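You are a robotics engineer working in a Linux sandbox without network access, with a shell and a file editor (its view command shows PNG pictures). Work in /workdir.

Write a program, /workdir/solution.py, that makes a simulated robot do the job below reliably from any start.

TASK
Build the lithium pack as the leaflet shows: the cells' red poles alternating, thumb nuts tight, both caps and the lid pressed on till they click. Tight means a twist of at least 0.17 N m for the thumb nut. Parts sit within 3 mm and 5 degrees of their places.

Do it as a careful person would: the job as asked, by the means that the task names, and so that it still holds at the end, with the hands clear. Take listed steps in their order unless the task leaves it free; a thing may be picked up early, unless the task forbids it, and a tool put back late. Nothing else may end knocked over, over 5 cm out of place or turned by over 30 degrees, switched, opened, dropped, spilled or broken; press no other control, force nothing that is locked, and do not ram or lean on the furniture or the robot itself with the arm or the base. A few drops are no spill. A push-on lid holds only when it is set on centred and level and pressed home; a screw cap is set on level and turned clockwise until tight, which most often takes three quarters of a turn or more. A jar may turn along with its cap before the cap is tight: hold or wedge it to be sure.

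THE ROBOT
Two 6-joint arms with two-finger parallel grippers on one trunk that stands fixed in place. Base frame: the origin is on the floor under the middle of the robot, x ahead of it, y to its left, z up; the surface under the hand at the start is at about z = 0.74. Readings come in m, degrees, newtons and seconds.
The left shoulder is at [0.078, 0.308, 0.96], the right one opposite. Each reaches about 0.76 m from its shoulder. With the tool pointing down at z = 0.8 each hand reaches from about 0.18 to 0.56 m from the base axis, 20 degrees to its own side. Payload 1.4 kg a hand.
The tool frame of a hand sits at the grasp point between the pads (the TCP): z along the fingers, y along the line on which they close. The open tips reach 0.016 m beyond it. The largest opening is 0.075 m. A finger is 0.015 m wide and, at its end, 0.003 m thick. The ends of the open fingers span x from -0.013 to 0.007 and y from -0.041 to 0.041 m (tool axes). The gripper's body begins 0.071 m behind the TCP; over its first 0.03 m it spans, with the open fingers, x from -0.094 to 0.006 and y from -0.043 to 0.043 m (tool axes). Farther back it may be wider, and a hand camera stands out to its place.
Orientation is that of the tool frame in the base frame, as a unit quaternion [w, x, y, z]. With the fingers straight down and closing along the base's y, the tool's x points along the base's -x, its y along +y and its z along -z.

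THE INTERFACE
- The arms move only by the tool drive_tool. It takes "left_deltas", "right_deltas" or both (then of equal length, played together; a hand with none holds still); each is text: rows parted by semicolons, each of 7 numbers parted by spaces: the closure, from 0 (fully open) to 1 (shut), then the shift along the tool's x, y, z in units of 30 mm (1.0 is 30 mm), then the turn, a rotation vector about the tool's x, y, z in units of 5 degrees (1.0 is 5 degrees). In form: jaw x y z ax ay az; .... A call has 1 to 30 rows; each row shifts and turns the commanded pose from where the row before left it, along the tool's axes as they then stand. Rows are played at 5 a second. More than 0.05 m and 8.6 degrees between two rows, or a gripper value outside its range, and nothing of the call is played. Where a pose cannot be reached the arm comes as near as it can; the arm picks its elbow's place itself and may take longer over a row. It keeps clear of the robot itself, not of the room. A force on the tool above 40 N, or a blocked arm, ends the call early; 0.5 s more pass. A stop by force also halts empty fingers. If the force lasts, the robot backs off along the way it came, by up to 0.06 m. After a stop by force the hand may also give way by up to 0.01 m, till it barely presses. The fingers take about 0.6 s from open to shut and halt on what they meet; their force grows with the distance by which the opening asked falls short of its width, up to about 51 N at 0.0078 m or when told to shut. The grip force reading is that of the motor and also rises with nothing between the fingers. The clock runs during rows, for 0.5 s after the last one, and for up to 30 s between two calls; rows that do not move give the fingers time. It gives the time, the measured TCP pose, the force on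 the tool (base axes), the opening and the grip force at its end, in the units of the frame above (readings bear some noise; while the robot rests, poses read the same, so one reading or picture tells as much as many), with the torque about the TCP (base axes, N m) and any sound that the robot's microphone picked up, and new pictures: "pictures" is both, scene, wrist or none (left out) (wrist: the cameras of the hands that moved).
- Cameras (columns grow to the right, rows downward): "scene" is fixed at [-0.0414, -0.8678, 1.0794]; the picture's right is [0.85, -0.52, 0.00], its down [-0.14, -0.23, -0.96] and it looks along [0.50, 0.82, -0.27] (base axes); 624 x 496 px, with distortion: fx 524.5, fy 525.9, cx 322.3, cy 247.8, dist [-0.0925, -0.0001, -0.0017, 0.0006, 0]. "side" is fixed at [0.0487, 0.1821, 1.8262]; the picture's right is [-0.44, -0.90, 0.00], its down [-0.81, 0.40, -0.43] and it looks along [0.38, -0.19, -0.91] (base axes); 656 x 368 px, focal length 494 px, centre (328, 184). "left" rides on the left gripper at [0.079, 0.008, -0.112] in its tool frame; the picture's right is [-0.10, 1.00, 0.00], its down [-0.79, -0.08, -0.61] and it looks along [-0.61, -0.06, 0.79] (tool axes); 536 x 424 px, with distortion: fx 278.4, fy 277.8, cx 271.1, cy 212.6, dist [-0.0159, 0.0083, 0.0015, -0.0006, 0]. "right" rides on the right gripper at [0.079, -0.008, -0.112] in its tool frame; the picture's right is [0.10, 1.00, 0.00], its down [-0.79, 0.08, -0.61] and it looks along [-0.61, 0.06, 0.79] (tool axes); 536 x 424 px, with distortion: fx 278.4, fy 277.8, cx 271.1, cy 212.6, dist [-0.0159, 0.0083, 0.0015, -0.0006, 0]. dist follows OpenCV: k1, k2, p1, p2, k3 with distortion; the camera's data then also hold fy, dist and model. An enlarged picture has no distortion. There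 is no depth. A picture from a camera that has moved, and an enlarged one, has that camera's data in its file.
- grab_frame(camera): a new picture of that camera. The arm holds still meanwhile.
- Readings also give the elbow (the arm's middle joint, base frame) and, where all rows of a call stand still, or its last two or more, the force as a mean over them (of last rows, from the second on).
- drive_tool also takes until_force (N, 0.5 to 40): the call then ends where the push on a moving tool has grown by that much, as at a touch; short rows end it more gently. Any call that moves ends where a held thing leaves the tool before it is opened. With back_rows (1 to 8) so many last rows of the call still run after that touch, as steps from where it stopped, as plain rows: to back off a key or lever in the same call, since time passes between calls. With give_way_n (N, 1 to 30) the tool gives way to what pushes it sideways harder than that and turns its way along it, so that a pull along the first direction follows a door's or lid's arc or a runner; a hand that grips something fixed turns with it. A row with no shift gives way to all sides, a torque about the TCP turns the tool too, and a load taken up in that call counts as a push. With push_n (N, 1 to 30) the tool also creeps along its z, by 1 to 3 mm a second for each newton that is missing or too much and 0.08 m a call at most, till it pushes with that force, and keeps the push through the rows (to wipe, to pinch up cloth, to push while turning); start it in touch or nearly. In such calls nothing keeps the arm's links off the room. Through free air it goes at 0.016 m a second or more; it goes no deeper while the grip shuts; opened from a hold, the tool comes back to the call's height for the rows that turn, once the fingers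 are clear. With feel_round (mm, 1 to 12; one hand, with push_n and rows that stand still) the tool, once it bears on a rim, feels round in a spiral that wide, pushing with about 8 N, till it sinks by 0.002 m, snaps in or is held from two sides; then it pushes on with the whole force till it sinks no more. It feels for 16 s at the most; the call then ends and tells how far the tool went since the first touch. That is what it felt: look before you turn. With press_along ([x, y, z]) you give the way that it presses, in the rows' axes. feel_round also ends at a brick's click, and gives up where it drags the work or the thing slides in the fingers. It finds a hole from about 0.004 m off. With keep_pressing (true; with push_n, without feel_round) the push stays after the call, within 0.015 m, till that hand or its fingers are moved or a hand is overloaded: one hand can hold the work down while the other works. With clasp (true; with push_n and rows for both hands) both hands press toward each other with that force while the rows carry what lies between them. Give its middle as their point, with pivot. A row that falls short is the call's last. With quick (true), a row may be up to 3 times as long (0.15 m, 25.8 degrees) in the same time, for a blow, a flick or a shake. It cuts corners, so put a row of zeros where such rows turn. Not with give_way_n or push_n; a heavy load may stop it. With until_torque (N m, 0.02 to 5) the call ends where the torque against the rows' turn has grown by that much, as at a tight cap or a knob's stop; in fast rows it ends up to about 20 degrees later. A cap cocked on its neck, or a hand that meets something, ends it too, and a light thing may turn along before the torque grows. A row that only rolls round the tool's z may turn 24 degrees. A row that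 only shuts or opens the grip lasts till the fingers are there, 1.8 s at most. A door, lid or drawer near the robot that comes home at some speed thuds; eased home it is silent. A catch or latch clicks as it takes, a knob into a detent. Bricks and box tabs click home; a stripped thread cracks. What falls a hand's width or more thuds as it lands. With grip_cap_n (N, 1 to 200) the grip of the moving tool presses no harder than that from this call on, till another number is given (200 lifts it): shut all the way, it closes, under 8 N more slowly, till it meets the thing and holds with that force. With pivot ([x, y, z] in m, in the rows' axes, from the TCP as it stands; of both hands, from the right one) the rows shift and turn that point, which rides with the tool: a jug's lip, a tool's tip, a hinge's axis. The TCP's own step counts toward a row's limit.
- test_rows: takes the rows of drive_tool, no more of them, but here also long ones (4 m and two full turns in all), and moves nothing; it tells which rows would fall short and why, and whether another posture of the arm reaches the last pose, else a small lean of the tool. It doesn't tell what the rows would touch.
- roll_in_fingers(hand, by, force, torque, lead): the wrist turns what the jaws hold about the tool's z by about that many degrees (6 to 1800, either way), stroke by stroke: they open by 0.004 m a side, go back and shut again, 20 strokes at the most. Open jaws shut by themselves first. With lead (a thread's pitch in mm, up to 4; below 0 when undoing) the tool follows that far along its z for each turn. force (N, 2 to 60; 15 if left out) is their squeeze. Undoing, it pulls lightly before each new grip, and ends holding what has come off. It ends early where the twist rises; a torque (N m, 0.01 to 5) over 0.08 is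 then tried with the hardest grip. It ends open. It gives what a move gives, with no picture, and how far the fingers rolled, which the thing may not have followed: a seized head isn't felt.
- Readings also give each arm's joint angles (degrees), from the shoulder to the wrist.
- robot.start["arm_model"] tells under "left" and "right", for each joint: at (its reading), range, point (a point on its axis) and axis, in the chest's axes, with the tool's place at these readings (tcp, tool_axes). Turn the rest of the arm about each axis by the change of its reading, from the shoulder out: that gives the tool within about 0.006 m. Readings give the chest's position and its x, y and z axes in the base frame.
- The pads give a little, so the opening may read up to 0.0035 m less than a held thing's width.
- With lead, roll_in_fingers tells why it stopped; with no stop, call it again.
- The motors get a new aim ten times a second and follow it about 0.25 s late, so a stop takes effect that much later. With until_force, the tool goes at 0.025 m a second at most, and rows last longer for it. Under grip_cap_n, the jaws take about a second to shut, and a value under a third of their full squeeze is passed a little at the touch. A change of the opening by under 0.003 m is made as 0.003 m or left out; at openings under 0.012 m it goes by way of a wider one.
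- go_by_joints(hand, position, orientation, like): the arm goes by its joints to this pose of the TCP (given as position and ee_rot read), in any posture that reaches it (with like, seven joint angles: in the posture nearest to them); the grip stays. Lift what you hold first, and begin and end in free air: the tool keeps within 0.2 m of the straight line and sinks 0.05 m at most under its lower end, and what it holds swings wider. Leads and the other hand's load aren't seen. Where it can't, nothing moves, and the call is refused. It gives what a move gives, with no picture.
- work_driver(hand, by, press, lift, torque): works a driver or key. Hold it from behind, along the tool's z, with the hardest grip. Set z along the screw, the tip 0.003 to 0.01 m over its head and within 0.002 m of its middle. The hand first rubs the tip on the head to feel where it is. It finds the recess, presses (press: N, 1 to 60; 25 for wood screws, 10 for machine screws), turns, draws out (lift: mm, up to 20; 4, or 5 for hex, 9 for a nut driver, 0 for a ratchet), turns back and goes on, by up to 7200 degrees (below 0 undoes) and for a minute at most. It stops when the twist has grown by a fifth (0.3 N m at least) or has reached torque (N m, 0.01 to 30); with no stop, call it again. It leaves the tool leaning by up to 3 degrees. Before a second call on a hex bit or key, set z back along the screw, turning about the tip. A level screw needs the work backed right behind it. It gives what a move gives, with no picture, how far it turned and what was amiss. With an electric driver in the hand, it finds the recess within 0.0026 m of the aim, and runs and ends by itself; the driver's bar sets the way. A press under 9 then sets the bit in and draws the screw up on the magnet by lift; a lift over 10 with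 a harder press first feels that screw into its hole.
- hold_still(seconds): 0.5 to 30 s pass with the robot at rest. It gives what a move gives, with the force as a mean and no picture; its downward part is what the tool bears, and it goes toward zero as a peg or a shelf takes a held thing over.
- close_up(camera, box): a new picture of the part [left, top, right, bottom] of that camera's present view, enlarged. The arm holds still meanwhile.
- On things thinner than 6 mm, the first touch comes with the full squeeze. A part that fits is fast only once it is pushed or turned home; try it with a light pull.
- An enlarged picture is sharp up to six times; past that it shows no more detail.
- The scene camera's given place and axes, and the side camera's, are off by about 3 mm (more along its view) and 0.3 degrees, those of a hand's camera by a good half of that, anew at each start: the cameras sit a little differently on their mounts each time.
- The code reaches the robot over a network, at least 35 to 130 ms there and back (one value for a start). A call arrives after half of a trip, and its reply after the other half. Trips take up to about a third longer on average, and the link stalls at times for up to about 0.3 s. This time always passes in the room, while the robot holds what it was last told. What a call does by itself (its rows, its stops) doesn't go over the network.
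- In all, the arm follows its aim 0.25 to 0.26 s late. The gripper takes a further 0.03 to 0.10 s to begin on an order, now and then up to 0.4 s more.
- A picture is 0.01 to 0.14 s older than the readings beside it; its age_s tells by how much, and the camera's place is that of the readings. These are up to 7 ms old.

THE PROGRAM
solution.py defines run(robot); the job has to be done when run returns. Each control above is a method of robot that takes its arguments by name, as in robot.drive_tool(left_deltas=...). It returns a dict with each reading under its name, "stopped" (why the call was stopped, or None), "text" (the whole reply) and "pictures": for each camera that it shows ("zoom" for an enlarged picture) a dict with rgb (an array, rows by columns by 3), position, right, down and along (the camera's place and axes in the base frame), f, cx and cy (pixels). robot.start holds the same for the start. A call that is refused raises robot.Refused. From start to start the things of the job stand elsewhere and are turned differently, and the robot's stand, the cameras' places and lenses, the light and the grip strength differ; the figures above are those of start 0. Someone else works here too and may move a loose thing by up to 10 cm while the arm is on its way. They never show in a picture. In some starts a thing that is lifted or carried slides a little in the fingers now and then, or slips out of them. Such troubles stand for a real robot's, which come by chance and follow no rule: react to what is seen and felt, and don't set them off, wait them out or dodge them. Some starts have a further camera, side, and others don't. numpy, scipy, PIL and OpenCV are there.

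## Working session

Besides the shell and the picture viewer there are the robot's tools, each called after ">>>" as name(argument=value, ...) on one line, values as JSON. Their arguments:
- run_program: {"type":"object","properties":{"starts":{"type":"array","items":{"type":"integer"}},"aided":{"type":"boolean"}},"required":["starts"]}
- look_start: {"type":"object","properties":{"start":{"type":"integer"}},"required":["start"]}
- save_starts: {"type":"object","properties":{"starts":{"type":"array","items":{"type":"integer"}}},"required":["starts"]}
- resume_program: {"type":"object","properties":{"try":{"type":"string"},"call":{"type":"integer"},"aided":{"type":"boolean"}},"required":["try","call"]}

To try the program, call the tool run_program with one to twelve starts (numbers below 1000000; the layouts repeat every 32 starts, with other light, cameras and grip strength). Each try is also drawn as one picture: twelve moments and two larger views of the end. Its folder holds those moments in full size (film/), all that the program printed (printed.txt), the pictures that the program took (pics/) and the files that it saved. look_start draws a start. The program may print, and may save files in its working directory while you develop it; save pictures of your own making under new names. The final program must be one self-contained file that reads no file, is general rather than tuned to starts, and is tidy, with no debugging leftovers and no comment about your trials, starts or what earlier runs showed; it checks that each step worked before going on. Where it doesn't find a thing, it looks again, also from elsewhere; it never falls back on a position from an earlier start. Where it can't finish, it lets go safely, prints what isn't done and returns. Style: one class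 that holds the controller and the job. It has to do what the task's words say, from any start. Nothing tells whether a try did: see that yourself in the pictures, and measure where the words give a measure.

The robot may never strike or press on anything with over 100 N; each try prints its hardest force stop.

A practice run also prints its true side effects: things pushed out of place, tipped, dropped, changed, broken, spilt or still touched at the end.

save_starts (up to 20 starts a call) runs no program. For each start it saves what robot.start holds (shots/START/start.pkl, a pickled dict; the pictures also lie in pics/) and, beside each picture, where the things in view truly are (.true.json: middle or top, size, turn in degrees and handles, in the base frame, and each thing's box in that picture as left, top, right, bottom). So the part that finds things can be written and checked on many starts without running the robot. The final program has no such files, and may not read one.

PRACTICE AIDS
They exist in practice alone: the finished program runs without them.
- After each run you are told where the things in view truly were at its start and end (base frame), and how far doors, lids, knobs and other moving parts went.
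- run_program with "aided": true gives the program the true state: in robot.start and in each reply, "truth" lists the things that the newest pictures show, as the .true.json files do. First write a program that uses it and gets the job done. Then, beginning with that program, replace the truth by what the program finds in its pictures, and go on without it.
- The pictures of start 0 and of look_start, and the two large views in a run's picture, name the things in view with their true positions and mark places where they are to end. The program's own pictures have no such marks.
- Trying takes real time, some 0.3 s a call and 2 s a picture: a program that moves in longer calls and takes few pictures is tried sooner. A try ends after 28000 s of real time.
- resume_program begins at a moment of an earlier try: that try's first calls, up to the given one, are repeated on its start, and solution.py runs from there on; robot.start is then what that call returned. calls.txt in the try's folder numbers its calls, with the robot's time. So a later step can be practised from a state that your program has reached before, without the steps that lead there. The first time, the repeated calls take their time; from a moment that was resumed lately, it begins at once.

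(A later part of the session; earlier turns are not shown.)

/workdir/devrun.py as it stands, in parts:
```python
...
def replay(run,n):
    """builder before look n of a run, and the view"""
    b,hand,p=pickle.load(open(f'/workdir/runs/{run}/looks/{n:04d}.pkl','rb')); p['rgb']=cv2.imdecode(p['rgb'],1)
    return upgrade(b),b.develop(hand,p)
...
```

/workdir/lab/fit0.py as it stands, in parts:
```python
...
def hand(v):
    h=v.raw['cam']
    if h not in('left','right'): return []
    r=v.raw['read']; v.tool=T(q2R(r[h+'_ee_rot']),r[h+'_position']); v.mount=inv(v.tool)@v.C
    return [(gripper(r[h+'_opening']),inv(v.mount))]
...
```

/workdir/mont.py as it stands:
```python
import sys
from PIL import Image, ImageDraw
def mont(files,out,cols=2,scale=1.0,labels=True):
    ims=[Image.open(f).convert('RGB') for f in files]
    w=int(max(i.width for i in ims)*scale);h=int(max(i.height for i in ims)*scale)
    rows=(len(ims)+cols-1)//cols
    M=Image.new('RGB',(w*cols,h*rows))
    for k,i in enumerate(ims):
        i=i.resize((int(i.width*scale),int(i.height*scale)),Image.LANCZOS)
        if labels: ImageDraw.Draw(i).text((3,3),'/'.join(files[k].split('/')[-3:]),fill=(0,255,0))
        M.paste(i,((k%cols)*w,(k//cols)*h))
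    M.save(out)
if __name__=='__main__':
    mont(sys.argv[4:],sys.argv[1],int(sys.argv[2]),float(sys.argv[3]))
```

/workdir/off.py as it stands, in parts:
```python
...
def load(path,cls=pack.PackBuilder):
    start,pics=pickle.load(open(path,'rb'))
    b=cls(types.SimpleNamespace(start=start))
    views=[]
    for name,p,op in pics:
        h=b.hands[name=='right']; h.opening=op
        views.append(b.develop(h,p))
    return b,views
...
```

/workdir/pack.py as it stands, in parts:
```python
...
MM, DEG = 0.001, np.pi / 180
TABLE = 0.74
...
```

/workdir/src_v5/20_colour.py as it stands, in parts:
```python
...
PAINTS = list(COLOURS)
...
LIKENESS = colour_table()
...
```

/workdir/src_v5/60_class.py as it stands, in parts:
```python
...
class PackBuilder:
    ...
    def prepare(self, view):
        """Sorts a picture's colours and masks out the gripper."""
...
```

```bash
cd /workdir; cat src/30_shapes.py; sed -n 1,136p src/10_head.py | sed -n 60,136p; head -c 1500 runs/036_start30/calls.txt; ls runs/036_start30/pics | head -5; ls runs/036_start30 | grep -v state_
```

```text
# ---------------------------------------------------------------- shapes (mm; origin under the middle)

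def prism(low, high, paint):
    """A convex solid between two polygons: corners, face planes, and edges with their two faces."""
    corners, n = np.vstack([low, high]) * MM, len(low)
    i, j = np.arange(n), np.roll(np.arange(n), -1)
    normals = np.vstack([np.cross(corners[j + n] - corners[i], corners[i + n] - corners[j]),
                         np.cross(corners[i], corners[j]).sum(0), np.cross(corners[i + n], corners[j + n]).sum(0)])
    middles = np.vstack([(corners[i] + corners[j] + corners[i + n] + corners[j + n]) / 4, corners[0], corners[n]])
    normals *= (np.sign(((middles - corners.mean(0)) * normals).sum(1)) / norm(normals, axis=1))[:, None]
    edges = np.vstack([np.c_[i, j, i, 0 * i + n], np.c_[i + n, j + n, i, 0 * i + n + 1], np.c_[j, j + n, j, i]])
    facets = np.vstack([np.c_[i, j, j + n, i], np.c_[i, j + n, i + n, i], np.c_[0 * i, i, j, 0 * i + n],
                        np.c_[0 * i + n, i + n, j + n, 0 * i + n + 1]])
    return Record(corners=corners, normals=normals, offsets=(middles * normals).sum(1), edges=edges,
                  facets=facets, paint=PAINTS.index(paint))


def rectangle(x0, x1, y0, y1, z):
    return np.array([(x0, y0, z), (x1, y0, z), (x1, y1, z), (x0, y1, z)])


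def block(dx, dy, z0, z1, paint, x=0, y=0, taper=0):
    return prism(*(rectangle(x - dx / 2 + t, x + dx / 2 - t, y - dy / 2 + t, y + dy / 2 - t, z)
                   for z, t in ((z0, 0), (z1, taper))), paint)


def drum(width, z0, z1, paint, x=0, y=0, taper=0, sides=24):
    angle = np.arange(sides) * 2 * np.pi / sides
    return prism(*(np.c_[x + r * np.cos(angle), y + r * np.sin(angle), 0 * angle + z]
                   for z, r in ((z0, width / 2), (z1, width / 2 - taper))), paint)


def assemble(solids):
    """Joins solids into one shape, so that all its corners and edges are handled at once."""
    first = np.cumsum([0] + [len(s.corners) for s in solids])
    faces = np.cumsum([0] + [len(s.normals) for s in solids])
    return Record(solids=solids, first=first[:-1], corners=np.vstack([s.corners for s in solids]),
                  normals=np.vstack([s.normals for s in solids]), offsets=np.concatenate([s.offsets for s in solids]),
                  edges=np.vstack([s.edges + [c, c, f, f] for s, c, f in zip(solids, first, faces)]))


def skin(solids, count=90):
    """Points spread over the outer surface, as rows of place, normal, area and paint."""
    dice, rows = np.random.default_rng(0), []
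    for paint in {s.paint for s in solids}:
        mine = [s for s in solids if s.paint == paint]
        facets = np.vstack([s.corners[s.facets[:, :3]] for s in mine])
        normals = np.vstack([s.normals[s.facets[:, 3]] for s in mine])
        areas = norm(np.cross(facets[:, 1] - facets[:, 0], facets[:, 2] - facets[:, 0]), axis=1) / 2
        tries = 20 * count
        pick = dice.choice(len(areas), tries, p=areas / areas.sum())
        points = (dice.dirichlet(np.ones(3), tries)[..., None] * facets[pick]).sum(1)
        off = points + 0.6 * MM * normals[pick]
        outer = np.flatnonzero(~np.any([(off @ s.normals.T < s.offsets).all(1) for s in solids], 0))
        area = areas.sum() * len(outer) / tries
        kept = outer[:int(np.clip(area / 1e-4, count / 3, 3 * count)) if len(solids) > 4 else 2 * count]
        rows.append(np.c_[points[kept], normals[pick[kept]], np.full((len(kept), 2), [area / len(kept), paint])])
    return np.vstack(rows)


def case_solids():
    solids = [block(188, 90, 4, 5, "dark")]
    for side in (-1, 1):
        for dx, dy, x, y in ((195.2, 4, 0, side * 46.6), (4, 89.2, side * 95.6, 0)):
            solids += [block(dx, dy, 1.2, 67, "dark", x, y), block(dx, dy, 67, 68, "dark", x, y, taper=1)]
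        solids += [block(203, 3.9, 54, 57.5, "dark", 0, side * 50.55), block(3.9, 97.2, 54, 57.5, "dark", side * 99.55)]
        for x in BAYS:
            solids += [block(37, 4.1, 3, 66.7, "dark", x, side * 42.55), block(37, 4.1, 66.7, 68, "dark", x, side * 42.55, 1.3)]
    for k, x in enumerate(BAYS):
        solids += [block(30, 0.5, 17.7, 45.7, ("red", "dark")[k % 2], x, -48.85), block(16.6, 0.1, 29.7, 33.7, "white", x, -49.15)]
        solids += [block(4, 0.1, 23.4, 40, "white", x, -49.16)] * (k % 2 == 0)
    return solids


def cell_solids():
    solids = [block(36, 80, 1.5, 100, "blue"), block(32, 75.6, 100, 100.5, "white")]
    for side, paint in ((-1, "red"), (1, "dark")):
        solids += [block(29.6, 26.7, 100.5, 102.5, paint, 0, side * 24.5), drum(17, 102.5, 105, "white", 0, side * 25),
                   drum(6, 105, 115, "white", 0, side * 25, sides=12)]
    return solids


def spacer_solids():
    """Only the outer vents have edges, lest a fit settle one vent off."""
    vents = [block(8, 5.7, 62, 62.05, "dark", 0, y) for y in range(-36, 37, 9)]
    for vent in vents[1:-1]:
        vent.edges = vent.edges[:0]
    return [block(12, 88, 0, 62, "yellow")] + vents


def cap_solids(paint):
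    return [drum(7.4, 0, 0.05, "hole", sides=16), drum(22, 0.8, 18.5, paint), drum(22, 18.5, 21, paint, taper=1), drum(20, 21, 22, paint, taper=2.5)]


def gripper_solids(opening):
    """The fingers and the part of the body that the hand camera sees."""
    half, solids = opening / MM / 2, []
    for side in (-1, 1):
        cuts = [rectangle(back, front, side * (half + inner), side * (half + outer), z) for back, front, inner, outer, z in
                ((-7, 5.2, 0.4, 3.25, 15.65), (-30.7, 5.7, 1.15, 7.5, -11), (-73.7, 6, 4.9, 26.6, -58))]
        solids += [prism(cuts[0], cuts[1], "dark"), prism(cuts[1], cuts[2], "dark")]
    return solids + [block(106, max(2 * half + 52, 96), -125, -57, "dark", -45)]


BAYS = (-75, -25, 25, 75)
SOLIDS = {
    "case": case_solids(),
    "cell": cell_solids(),
    "rack": [block(168, 100, 0.5, 8, "brown")] + [block(6, 96, 8, 20, "brown", x + dx) for x in (-55, 0, 55) for dx in (-10, 10)],
    "lid": [block(79.4, 14.4, 87.3, 111, "green")],
    "spacer": spacer_solids(),
    "bar": [block(72.4, 20.3, 0.5, 2, "brown"), block(17, 20.5, 2, 12.5, "orange"), block(17, 20.5, 12.5, 14, "orange", taper=1.5)]
    + [drum(7, 2, 2.05, "table", x, sides=16) for x in (-25, 25)],
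    "nut": [drum(15, 1, 13, "yellow"), drum(21.5, 13, 24, "yellow")],
    "red cap": cap_solids("red"),
    "black cap": cap_solids("dark"),
    "body": [block(330, 900, 785, 836, "dark")],
}
# How a kind is first spotted: its telling paints, the place of that patch and the patch's radius.
SIGNS = {"case": ("dark", (0, 0, 40), 50), "cell": ("red", (0, -24.5, 102.5), 14), "rack": ("yellow", (0, 0, 50), 50),
         "lid": ("green", (0, 0, 100), 22), "spacer": ("yellow", (0, 0, 35), 30), "bar": ("orange", (0, 0, 10), 10),
         "nut": ("yellow", (0, 0, 16), 11), "red cap": ("red", (0, 0, 12), 11), "black cap": ("dark", (0, 0, 12), 11)}
LOST_SIGNS = SIGNS | {"cell": ("blue", (0, 0, 50), 40), "bar": ("orange brown", (0, 0, 7), 16)}
# What stands in the way of a hand: boxes of length, width, foot, top, x and y.
BOXES = {
    "case": [(203, 12, 0, 68, 0, y) for y in (-46.5, 46.5)] + [(8, 105, 0, 68, x, 0) for x in (-97.5, 97.5)],
    "cell": [(36, 80, 0, 104, 0, 0)] + [(6, 6, 104, 115, 0, y) for y in (-25, 25)],
    "rack": [(168, 100, 0, 20, 0, 0)],
    "lid": [(205, 107, 0, 87, 0, 0), (80, 14, 87, 111, 0, 0)],
    "spacer": [(12, 88, 0, 62, 0, 0)],
    "bar": [(72, 20, 0, 2, 0, 0), (17, 20, 2, 14, 0, 0)],
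    "nut": [(20, 20, 0, 24, 0, 0)],
    "red cap": [(20, 20, 0, 22, 0, 0)],
    "black cap": [(20, 20, 0, 22, 0, 0)],
    "pack": [(203, 105, 0, 68, 0, 0), (186, 80, 68, 135, 0, 0)],
    "body": [(340, 920, 530, 856, 0, 0), (120, 120, 700, 1700, 0, 0)] + [(120, 120, 800, 1400, 60, y) for y in (-300, 300)],
}
# How high a fallen part lies on other things.
DECKS = {"rack": 10, "cell": 105, "lid": 87}
ROUND = ("nut", "red cap", "black cap")
SMALL = ROUND + ("bar",)
TOPPLING = SMALL + ("spacer", "cell")


def free_motions(kind, spread):
    """A covariance without a round kind's turn about its own axis, which makes no difference."""
    free = np.r_[np.ones(5), kind not in ROUND]
    return spread * np.outer(free, free)


def hand_balls(opening):
    """The hand as balls in the tool frame, like the camera's SIGHT: rows of centre and radius."""
    half, balls = opening / MM / 2, []
    for z, back, thick in ((14, -7, 3.5), (8, -12, 4), (0, -19, 5), (-10, -28, 7), (-22, -39, 12), (-36, -52, 17), (-52, -68, 24)):
        for x in np.linspace(6 - thick / 2, back + thick / 2, 3 if z > -5 else 4):
            balls += [(x, side * (half + thick / 2), z, thick / 2) for side in (-1, 1)]
    balls += [(x, side * (half + out + more), z, radius) for x, out, z, radius in ((-72, 8, -50, 7), (-88, 10, -55, 6))
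              for side in (-1, 1) for more in (0, 11)]
    wide = max(half + 12, 32)
    balls += [(x, y, -80, 16) for x in (-80, -55, -30, -8) for y in np.linspace(-wide, wide, 4)]
    balls += [(-44, 0, z, 36) for z in (-115, -150, -185)] + [(x, 0, -125, 8) for x in (10, 30, 50, 70)] + [(90, 0, -122, 20)]
    return np.array(balls) * MM


CORE = np.array([[0, 0, 0.008, 0]])
WRIST = np.array([(0, 0, 0, 42), (55, 0, -70, 34), (80, 0, -70, 34)]) * MM
SIGHT = np.linspace((0.079, 0, -0.112, 0.004), (0.012, 0, -0.002, 0.004), 12)


def box_points(boxes):
    """A held thing as points along the edges of its boxes."""
    points = []
    for dx, dy, z0, z1, x, y in boxes:
        steps = [np.linspace(a, b, int((b - a) / 25) + 2) for a, b in ((x - dx / 2, x + dx / 2), (y - dy / 2, y + dy / 2), (z0, z1))]
        points += [p for p in product(*steps) if sum(v in (s[0], s[-1]) for v, s in zip(p, steps)) >= 2]
    return np.array(points) * MM


BOUNDS = {kind: np.percentile(box_points(boxes), (0, 100), 0) for kind, boxes in BOXES.items()}


def footprint(kind, poses):
    """The middle and the half edges of the box round a kind, seen from above."""
    low, high = BOUNDS[kind]
    return apply(poses, (low + high)[None] / 2)[..., 0, :2], poses[..., :2, :3] * (high - low) / 2


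def apart(kind, poses, other_kind, other_pose):
    """The gap between two footprints; below zero where they overlap."""
    (middle, edges), (other_middle, other_edges) = footprint(kind, poses), footprint(other_kind, other_pose)
    ways = np.concatenate(np.broadcast_arrays(poses[..., :2, :3], other_pose[:2, :3]), -1)
    edges = np.concatenate(np.broadcast_arrays(edges, other_edges), -1)
    gaps = abs((middle - other_middle)[..., None, :] @ ways)[..., 0, :] - abs(np.swapaxes(edges, -1, -2) @ ways).sum(-2)
    return np.where(norm(ways, axis=-2) > 0.5, gaps, -np.inf).max(-1)
def raised(pose, height):
    return rigid(height * Z) @ pose


def blend(first, last, shares):
    """Poses on the straight way between two."""
    return first @ motion(np.multiply.outer(shares, twist(inv(first) @ last)))


def scatter(*sigmas):
    """A covariance from six standard deviations, in mm and degrees."""
    return np.diag(np.square(np.array(sigmas) * np.repeat([MM, DEG], 3)))


def own_axes(pose, spread):
    """Turns a covariance from the room's axes to those of a pose."""
    axes = np.kron(np.eye(2), pose[:3, :3])
    return axes.T @ spread @ axes


# ---------------------------------------------------------------- the arm

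DOWN = rigid(turn=np.pi * Y)
LINKS = [((0, 0, 0), Z), ((0.02, 0, 0), Y), ((0, 0, 0.264), Y), ((0.245, 0, 0.06), Y),
         ((0, 0, -0.074), X), ((0, 0, 0), Z)]
AXES = np.array([axis for _, axis in LINKS])
FLANGE = DOWN @ rigid((0.044, 0, 0.1663))
LIMITS = np.array([[-140, -80, -62, -178, -80, -118], [140, 118, 85, -2, 80, 118]]) * DEG
FARTHEST_AIMS = np.array([[-143, -83, -70, -178, -83, -117.7], [143, 118, 88, -2, 83, 117.7]]) * DEG
STIFFNESS = np.array([80, 75, 70, 15, 11, 11])


def chain(base, joints):
    """The frames of the six joints and, last, of the tool."""
    frames = [rigid(base)]
    for k, (shift, axis) in enumerate(LINKS):
        frames.append(frames[-1] @ rigid(shift, joints[..., k, None] * axis))
    return np.stack(frames[1:] + [frames[-1] @ FLANGE], -3)


def joints_for(base, pose):
    """Joint angles for a tool pose; they leave LIMITS where it is out of reach."""
    wrist = pose @ inv(FLANGE)
    x, y, z = np.moveaxis(wrist[..., :3, 3] - base, -1, 0)
    swing = np.arctan2(y, x)
    ahead = np.cos(swing)[..., None] * wrist[..., 0, :3] + np.sin(swing)[..., None] * wrist[..., 1, :3]
    aside = np.cos(swing)[..., None] * wrist[..., 1, :3] - np.sin(swing)[..., None] * wrist[..., 0, :3]
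    pitch = np.arctan2(ahead[..., 2], wrist[..., 2, 2])
    upper, fore, drop = norm(LINKS[2][0]), norm(LINKS[3][0]), norm(LINKS[4][0])
    out, up = np.hypot(x, y) - LINKS[1][0][0] + drop * np.sin(pitch), z + drop * np.cos(pitch)
    span = np.hypot(out, up)
    shoulder = np.arctan2(out, up) - np.arccos(np.clip((upper**2 + span**2 - fore**2) / (2 * upper * span), -1, 1))
    elbow = (np.arccos(np.clip((span**2 - upper**2 - fore**2) / (2 * upper * fore), -1, 1))
             - np.arctan2(LINKS[3][0][0], LINKS[3][0][2]))
    return np.stack([swing, shoulder, elbow, pitch - shoulder - elbow, -np.arcsin(np.clip(aside[..., 2], -1, 1)),
                     np.arctan2(aside[..., 0], aside[..., 1])], -1)


def leeway(joints):
    """How far the nearest joint is from its end."""
    return np.minimum(joints - LIMITS[0], LIMITS[1] - joints).min(-1)


def torques(frames, point, weight):
    """What a weight at a point puts on each joint."""
    axes = (frames[..., :6, :3, :3] @ AXES[..., None])[..., 0]
    return -weight * np.cross(axes, point[..., None, :] - frames[..., :6, :3, 3])[..., 2]


def own_torques(frames):
    """What the arm's own weight puts on each joint."""
    at = frames[..., :3, 3]
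    lumps = [((at[..., 1, :] + at[..., 2, :]) / 2, 8.8, 1), ((at[..., 2, :] + at[..., 3, :]) / 2, 6.9, 2),
             (at[..., 4, :] + 0.04 * frames[..., 4, :3, 0], 4.9, 3), (at[..., 5, :] - 0.065 * frames[..., 5, :3, 2], 8.8, 5)]
    return sum(torques(frames, point, weight) * (np.arange(6) <= last) for point, weight, last in lumps)


1 2.2 s drive_tool
2 5.2 s drive_tool
3 8.8 s drive_tool
4 9.0 s grab_frame
5 10.4 s drive_tool
6 10.4 s grab_frame
7 13.6 s drive_tool
8 13.7 s grab_frame
9 17.7 s drive_tool
10 17.7 s grab_frame
11 20.7 s drive_tool
12 20.8 s grab_frame
13 23.3 s drive_tool
14 23.3 s grab_frame
15 25.0 s drive_tool
16 28.6 s drive_tool
17 28.7 s grab_frame
18 30.1 s drive_tool
19 30.1 s grab_frame
20 33.3 s drive_tool
21 33.4 s grab_frame
22 37.4 s drive_tool
23 37.4 s grab_frame
24 40.4 s drive_tool
25 40.4 s grab_frame
26 42.8 s drive_tool
27 42.9 s grab_frame
28 44.6 s drive_tool
29 64.6 s drive_tool
30 71.2 s drive_tool
31 72.1 s drive_tool
32 72.2 s grab_frame
33 73.7 s drive_tool
34 73.7 s grab_frame
35 75.4 s drive_tool
36 75.4 s grab_frame
37 76.5 s drive_tool
38 78.5 s drive_tool
39 78.5 s grab_frame
40 87.0 s drive_tool
41 89.9 s drive_tool
42 90.0 s grab_frame
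43 91.2 s drive_tool
44 92.4 s drive_tool
45 93.4 s drive_tool
46 94.3 s drive_tool
47 95.9 s drive_tool
48 96.0 s grab_frame
49 101.5 s drive_tool
50 102.7 s drive_tool
51 109.1 s drive_tool
52 109.1 s grab_frame
53 109.4 s grab_frame
54 109.7 s close_up
55 117.0 s drive_tool
56 119.0 s drive_tool
57 119.1 s grab_frame
58 120.4 s drive_tool
59 120.5 s grab_frame
60 121.6 s drive_tool
61 122.3 s drive_tool
62 122.4 s grab_frame
63 123.5 s drive_tool
64 124.7 s drive_tool
65 124.8 s grab_frame
66 131.7 s drive_tool
67 133.0 s drive_tool
68 133.1 s grab_frame
69 134.2 s drive_tool
70 135.5 s drive_tool
71 136.2 s drive_tool
7000_left.json
000_left.png
000_right.json
000_right.png
000_scene.json
calls.txt
film
film.png
log.txt
looks
ov
pics
printed.txt
solution.py
```

```bash
cd /workdir; python3 ev.py $(ls runs | grep -E '^(024|028|035|036)_') | grep -E "^==|left the tool \[" | cut -c1-110 | grep -B1 "left the" | grep -v '^--'; python3 mont.py tmp/a.png 2 0.8 runs/036_start30/ov/{0933,0939,0942,0964}.jpg
```

```text
== 024_start1
148 [take l cell 3 t0] stopped in row 6 (left hand): the held thing left the tool []
== 024_start4
404 [insert r bar 10 t0] stopped in row 4 (right hand): the held thing left the tool []
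== 024_start6
845 [insert l nut 18 t0] stopped in row 12 (left hand): the held thing left the tool ['heard: thud']
== 028_start11
198 [take r cell 2 t10] stopped in row 7 (right hand): the held thing left the tool []
264 [insert r cell 5 t0] stopped in row 11 (right hand): the held thing left the tool ['heard: thud']
== 028_start12
494 [insert l nut 14 t0] stopped in row 6 (left hand): the held thing left the tool []
== 028_start14
43 [take l cell 2 t0] stopped in row 6 (left hand): the held thing left the tool []
195 [take l cell 4 t-20] stopped in row 7 (left hand): the held thing left the tool []
== 036_start28
290 [take l cell 2 t0] stopped in row 5 (left hand): the held thing left the tool []
== 036_start30
934 [set_down r lid 6 t60] stopped in row 19 (right hand): the held thing left the tool []
```

View /workdir/tmp/a.png

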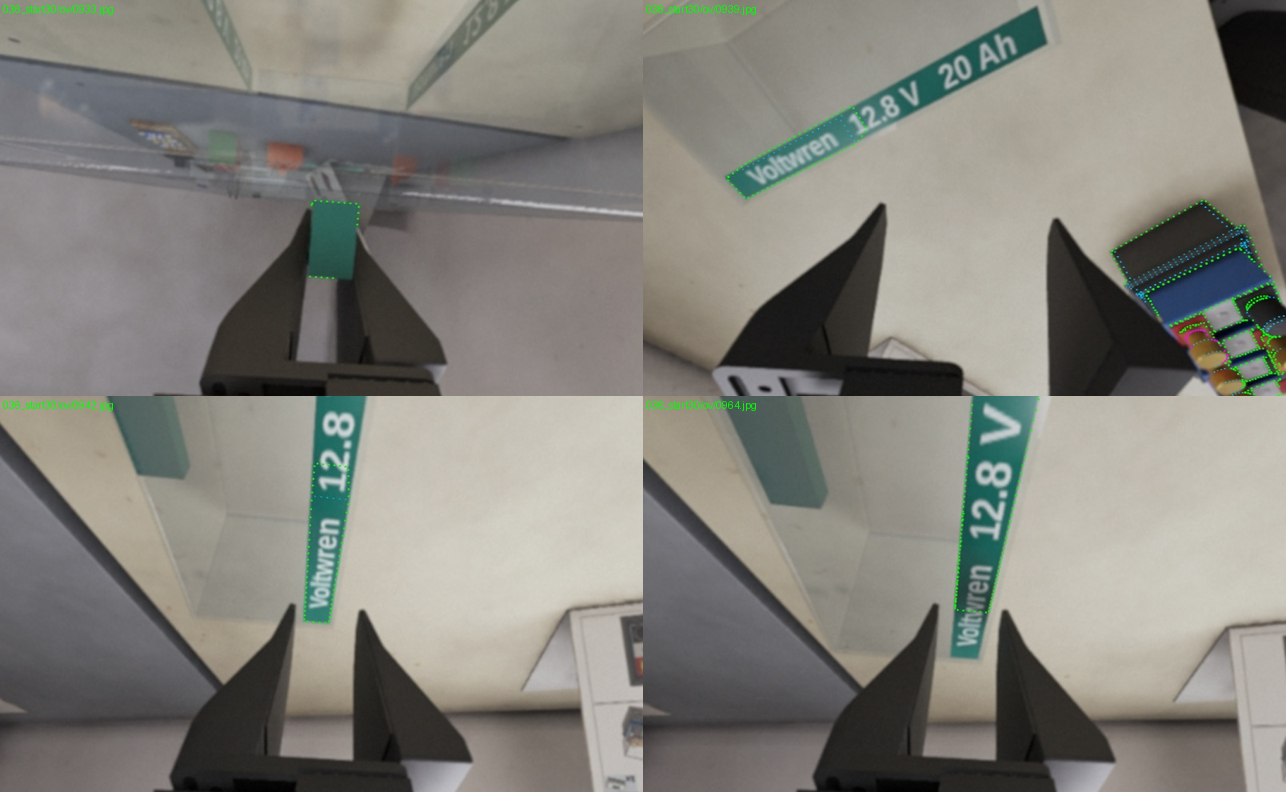

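```bash
cd /workdir; cat src/20_colour.py; ls runs/036_start30/looks | tail -75 | tr '\n' ' '; cat > t78.py <<'EOF'
from off import *
from devrun import replay
ims=[]
for n in map(int,sys.argv[2:]):
    b,v=replay(sys.argv[1],n); b.prepare(v)
    g=LIKENESS[v.shades,PAINTS.index('green')]
    ims.append(np.hstack([v.raw,np.repeat((g*255).astype(np.uint8)[...,None],3,2)])[:300])
    cv2.putText(ims[-1],str(n),(5,20),0,0.7,(255,0,0),2)
cv2.imwrite('tmp/a.png',np.vstack(ims)[...,::-1])
EOF
grep -nE "look_at|travel|forget" runs/036_start30/log.txt | awk '$2>934' | tail -40 | cut -c1-60 | tr '\n' ';'
```

```text
# ---------------------------------------------------------------- colours

# Paints as mixtures over (log red/green, log blue/green, log brightness), relative to the table: mean, spread.
COLOURS = {
    "table": [(0.00, 0.00, 0.00, 0.022, 0.03, 0.19), (0.04, -0.04, -0.32, 0.025, 0.035, 0.23)],
    "blue": [(-0.06, 0.21, -0.08, 0.04, 0.045, 0.2), (-0.18, 0.37, -0.17, 0.06, 0.06, 0.26), (-0.37, 0.53, -0.19, 0.08, 0.07, 0.26)],
    "red": [(0.35, 0.11, 0.08, 0.12, 0.035, 0.16), (0.85, 0.12, -0.05, 0.2, 0.05, 0.18), (0.70, 0.00, -0.53, 0.16, 0.05, 0.2)],
    "dark": [(0.02, 0.01, -1.25, 0.03, 0.05, 0.26), (-0.02, 0.12, -0.86, 0.03, 0.045, 0.27), (-0.02, 0.13, -0.45, 0.03, 0.04, 0.2)],
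    "yellow": [(0.17, -0.55, -0.29, 0.05, 0.08, 0.23), (0.15, -0.38, -0.35, 0.035, 0.07, 0.23), (0.03, -0.31, 0.05, 0.035, 0.08, 0.19)],
    "brown": [(0.36, -0.20, -0.28, 0.06, 0.035, 0.27), (0.47, -0.25, -0.54, 0.06, 0.04, 0.2), (0.20, -0.16, -0.25, 0.04, 0.045, 0.3)],
    "orange": [(0.62, -0.47, -0.19, 0.05, 0.06, 0.28), (0.53, -0.39, 0.04, 0.05, 0.07, 0.18)],
    "white": [(-0.04, 0.10, 0.25, 0.022, 0.03, 0.17), (0.00, 0.09, -0.12, 0.03, 0.03, 0.22)],
    "green": [(-0.18, 0.02, -0.61, 0.05, 0.06, 0.28), (-0.59, 0.02, -0.41, 0.14, 0.04, 0.2), (-0.44, -0.04, -0.81, 0.15, 0.04, 0.18)],
}
COLOURS["hole"] = COLOURS["dark"]
PAINTS = list(COLOURS)
LEVELS, DIMMEST, BRIGHTEST = 64, np.log(0.08), np.log(2.4)


def colour_table():
    """For each quantised colour, how well each paint explains it (0 to 1)."""
    level = DIMMEST + (np.arange(LEVELS, dtype=np.float32) + 0.5) / LEVELS * (BRIGHTEST - DIMMEST)
    red, green, blue = (axis.ravel() for axis in np.meshgrid(level, level, level, indexing="ij"))
    features = np.c_[red - green, blue - green, np.maximum(np.maximum(red, green), blue)].astype(np.float32)
    odds = np.zeros((len(features), len(PAINTS)), np.float32)
    for k, paint in enumerate(PAINTS):
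        for mean, spread in np.float32(COLOURS[paint]).reshape(-1, 2, 3):
            odds[:, k] += (1 + np.square((features - mean) / spread).sum(1) / 5) ** -4 / spread.prod()
    return (odds / (odds.max(1, keepdims=True) + 1)) ** 0.7


LIKENESS = colour_table()


def shades(rgb, table_colour):
    """Each pixel's row in LIKENESS."""
    level = np.log(np.arange(256)[:, None] / table_colour + np.exp(DIMMEST))
    level = np.clip((level - DIMMEST) / (BRIGHTEST - DIMMEST) * LEVELS, 0, LEVELS - 1).astype(np.int32)
    smooth = cv2.GaussianBlur(rgb, (0, 0), 0.7)
    return (level[smooth[..., 0], 0] * LEVELS + level[smooth[..., 1], 1]) * LEVELS + level[smooth[..., 2], 2]


1003.pkl 1009.pkl 1012.pkl 1015.pkl 1022.pkl 1028.pkl 1034.pkl 1040.pkl 1043.pkl 1045.pkl 1052.pkl 1058.pkl 1064.pkl 1070.pkl 1073.pkl 1074.pkl 1077.pkl 1079.pkl 1086.pkl 1092.pkl 1098.pkl 1104.pkl 1107.pkl 1110.pkl 1112.pkl 1115.pkl 1122.pkl 1128.pkl 1134.pkl 1140.pkl 1143.pkl 1146.pkl 1153.pkl 1159.pkl 1165.pkl 1171.pkl 1174.pkl 1177.pkl 1184.pkl 1190.pkl 1196.pkl 1202.pkl 1205.pkl 1208.pkl 1215.pkl 1221.pkl 1227.pkl 1233.pkl 1236.pkl 1237.pkl 1240.pkl 1241.pkl 1244.pkl 1251.pkl 1257.pkl 1258.pkl 1264.pkl 1270.pkl 1272.pkl 1275.pkl 1277.pkl 1280.pkl 1283.pkl 1290.pkl 1296.pkl 1302.pkl 1308.pkl 1311.pkl 1314.pkl 1321.pkl 1322.pkl 1328.pkl 1330.pkl 1336.pkl 1342.pkl 1269: 935 1484.5      forget lid 6;1271: 935 1484.5      look_at ;1272: 935 1484.5        travel right ;1280: 940 1491.2      travel right ;1305: 964 1509.0        forget lid 6;1321: 976 1517.6      travel right ;1361:1010 1541.9      travel right ;1400:1041 1564.3      travel right ;1438:1071 1586.3      travel right ;1448:1075 1589.3      travel right ;1486:1105 1611.2      travel right ;1530:1141 1636.4      travel right ;1569:1172 1658.5      travel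 right ;1608:1203 1680.8      travel right ;1647:1234 1703.0      travel right ;1654:1241 1707.2        forget lid 6;1673:1258 1720.7        forget lid 6;1694:1273 1732.0      travel right ;1736:1309 1757.5      travel right ;1750:1322 1766.7        forget lid 6;1771:1342 1781.7  travel right ;
```

```bash
cd /workdir; python3 t78.py 036_start30 939 975 1074 1241
```

```text
(no output)
```

View /workdir/tmp/a.png

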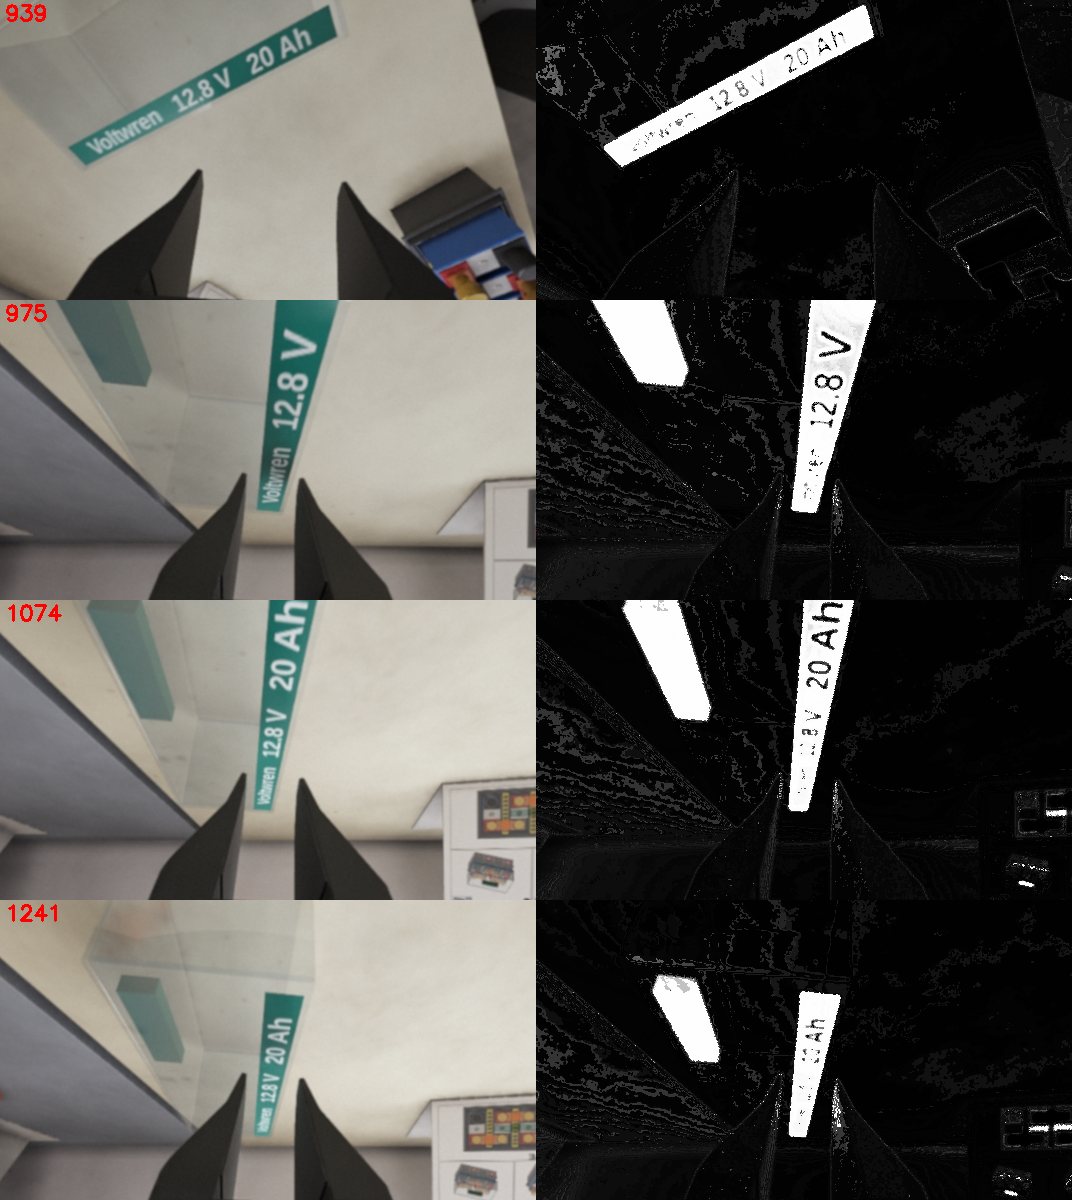

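```bash
cd /workdir; cat > t79.py <<'EOF'
from off import *
from devrun import replay
def ground(b,v,px,z):
    ray=np.c_[(px-v.lens[2:])/v.lens[:2],np.ones(len(px))]@v.hand.camera[:3,:3].T; e=v.hand.camera[:3,3]
    return (e+ray*((TABLE+z*MM-e[2])/ray[:,2:]))[:,:2]/MM
for n in (939,1241,1074):
    b,v=replay('036_start30',n); b.prepare(v)
    g=(LIKENESS[v.shades,PAINTS.index('green')]>0.5).astype(np.uint8); g=cv2.morphologyEx(g,cv2.MORPH_OPEN,np.ones((3,3)))
    for c in cv2.findContours(cv2.morphologyEx(g,cv2.MORPH_CLOSE,np.ones((5,5))),cv2.RETR_EXTERNAL,cv2.CHAIN_APPROX_NONE)[0]:
        if cv2.contourArea(c)>800:
            for z in (107.5,61):
                r=cv2.minAreaRect(ground(b,v,c[:,0].astype(float),z).astype(np.float32)); print(n,z,np.round(r[0],1),np.round(r[1],1),round(r[2],1))
b=pickle.load(open('runs/036_start29/state_376.pkl','rb')); print([h.base for h in b.hands], b.table)
EOF
python3 t79.py; cat off.py
```

```text
939 107.5 [ 494.7 -461.4] [ 17.7 190.7] 77.0
939 61 [ 513.2 -459.6] [ 22.2 239.6] 77.0
1241 107.5 [ 482.8 -460.8] [ 17.8 191.7] 77.1
1241 61 [ 579.2 -477.7] [ 27.5 296.6] 77.1
1241 107.5 [ 404.4 -502.7] [19.5 59.7] 76.6
1241 61 [ 458.  -542.4] [30.1 92.4] 76.6
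1074 107.5 [ 489.4 -461.9] [ 17.7 178.5] 77.6
1074 61 [ 555.3 -472.9] [ 25.9 260.6] 77.6
1074 107.5 [ 424.6 -509.9] [20.6 59.9] 76.9
1074 61 [ 460.7 -542.9] [30.1 87.5] 76.9
[array([0.1, 0.3, 1. ]), array([ 0.1, -0.3,  1. ])] [[ 0.4 -0.5]
 [ 0.7  0.4]]
"""offline helpers: run make_out on saved surveys, draw overlays"""
import os; os.environ['OPENBLAS_NUM_THREADS']='1'
import sys, pickle, json, time, glob, types
sys.path.insert(0,'/workdir')
import numpy as np, cv2, pack
from pack import *
from PIL import Image
KIND={'cell case':'case','lithium cell':'cell','air spacer':'spacer','bus bar':'bar','thumb nut':'nut'}
def truth(k):
    t=json.load(open(f'/workdir/shots/{k%32}/pics/000_scene.true.json'))
    return t
def load(path,cls=pack.PackBuilder):
    start,pics=pickle.load(open(path,'rb'))
    b=cls(types.SimpleNamespace(start=start))
    views=[]
    for name,p,op in pics:
        h=b.hands[name=='right']; h.opening=op
        views.append(b.develop(h,p))
    return b,views
def overlay(b,view,scale=1.5,prep=True,things=None):
    if prep: b.prepare(view)
    img=cv2.resize(view.raw,None,fx=scale,fy=scale,interpolation=cv2.INTER_CUBIC).copy()
    fingers=Record(name="fingers", kind="fingers", parent=view.hand, pose=np.eye(4), columns=None)
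    for t in (things or b.others())+[fingers]:
        pose=inv(view.hand.camera)@b.world(t)
        if pose[2,3]<0.02: continue
        m=b.marks(view,t,pose,1)
        if m is None: continue
        px=(project(view.lens,apply(pose,m.points))+0.5)*scale-0.5
        col=(0,255,0) if t in view.seen else (255,0,255)
        for (x,y),s in zip(px,m.sharp):
            cv2.circle(img,(int(round(x*16)),int(round(y*16))),10 if s else 4,col if s else (0,200,255),-1,cv2.LINE_AA,4)
    return img
def sheet(imgs,cols,path):
    h=max(i.shape[0] for i in imgs); w=max(i.shape[1] for i in imgs)
    rows=-(-len(imgs)//cols); out=np.zeros((rows*h,cols*w,3),np.uint8)
    for n,i in enumerate(imgs):
        out[n//cols*h:n//cols*h+i.shape[0],n%cols*w:n%cols*w+i.shape[1]]=i
    Image.fromarray(out).save(path)
def yaw(p): return np.degrees(np.arctan2(p[1,0],p[0,0]))
def report(b,k,verbose=True):
    T=truth(k)['things']; out=[]; worst=0
    for t in b.things:
        if not t.known: out.append(f'{t.name}:MISSING'); continue
        p=b.world(t); c=[x for x in T if KIND.get(x['name'])==t.kind]
        if not c: out.append(f'{t.name}:({p[0,3]:.3f},{p[1,3]:.3f},{yaw(p):.0f})'); continue
        x=min(c,key=lambda x:norm(np.array(x['centre'][:2])-p[:2,3])); d=(p[:2,3]-x['centre'][:2])*1000
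        per=180 if t.kind in('bar','spacer') else 360
        dy=0 if t.kind=='nut' else (yaw(p)-x['yaw']+per/2)%per-per/2
        if norm(d)>25: out.append(f'{t.name}:?({p[0,3]:.3f},{p[1,3]:.3f})')
        elif verbose or norm(d)>5 or abs(dy)>3: out.append(f'{t.name}:[{d[0]:.0f},{d[1]:.0f},{dy:.0f}]')
    return ' '.join(out)
def surveys():
    return sorted(glob.glob('/workdir/runs/*/survey.pkl'),key=lambda p:int(p.split('start')[1].split('/')[0]))
def number(path): return int(path.split('start')[1].split('/')[0])
def score(b,k):
    """errors after removing a common planar motion"""
    T=truth(k)['things']; pairs=[]; out=[]
    for t in b.things:
        if not t.known: out.append(f'NO:{t.name}'); continue
        p=b.world(t); c=[x for x in T if KIND.get(x['name'])==t.kind]
        if not c:
            if t.kind!='rack': out.append(f'{t.kind[0]}({p[0,3]:.2f},{p[1,3]:.2f})')
            continue
        x=min(c,key=lambda x:norm(np.array(x['centre'][:2])-p[:2,3]))
        if norm(p[:2,3]-x['centre'][:2])>0.035: out.append(f'{t.kind}?({p[0,3]:.2f},{p[1,3]:.2f})'); continue
        pairs.append((t,p,x))
    P=np.array([p[:2,3] for _,p,_ in pairs]); Q=np.array([x['centre'][:2] for _,_,x in pairs])
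    m=(P-Q).mean(0); a=P-P.mean(0); c=Q-Q.mean(0); th=np.arctan2((c[:,0]*a[:,1]-c[:,1]*a[:,0]).sum(),(a*c).sum())
    R=np.array([[np.cos(th),-np.sin(th)],[np.sin(th),np.cos(th)]]); e=norm(a-c@R.T,axis=1)*1000
    for (t,p,x),d in zip(pairs,e):
        per=180 if t.kind in('bar','spacer') else 360
        dy=0 if t.kind=='nut' else (yaw(p)-np.degrees(th)-x['yaw']+per/2)%per-per/2
        if d>6 or abs(dy)>3: out.append(f'{t.name}[{d:.0f}mm,{dy:.0f}deg]')
    return f'{k}: n={len(pairs)} bias({m[0]*1000:.0f},{m[1]*1000:.0f},{np.degrees(th):.1f}) rms {np.sqrt((e**2).mean()):.1f} '+' '.join(out)+f' table {np.round(b.table,3).tolist()}'
```

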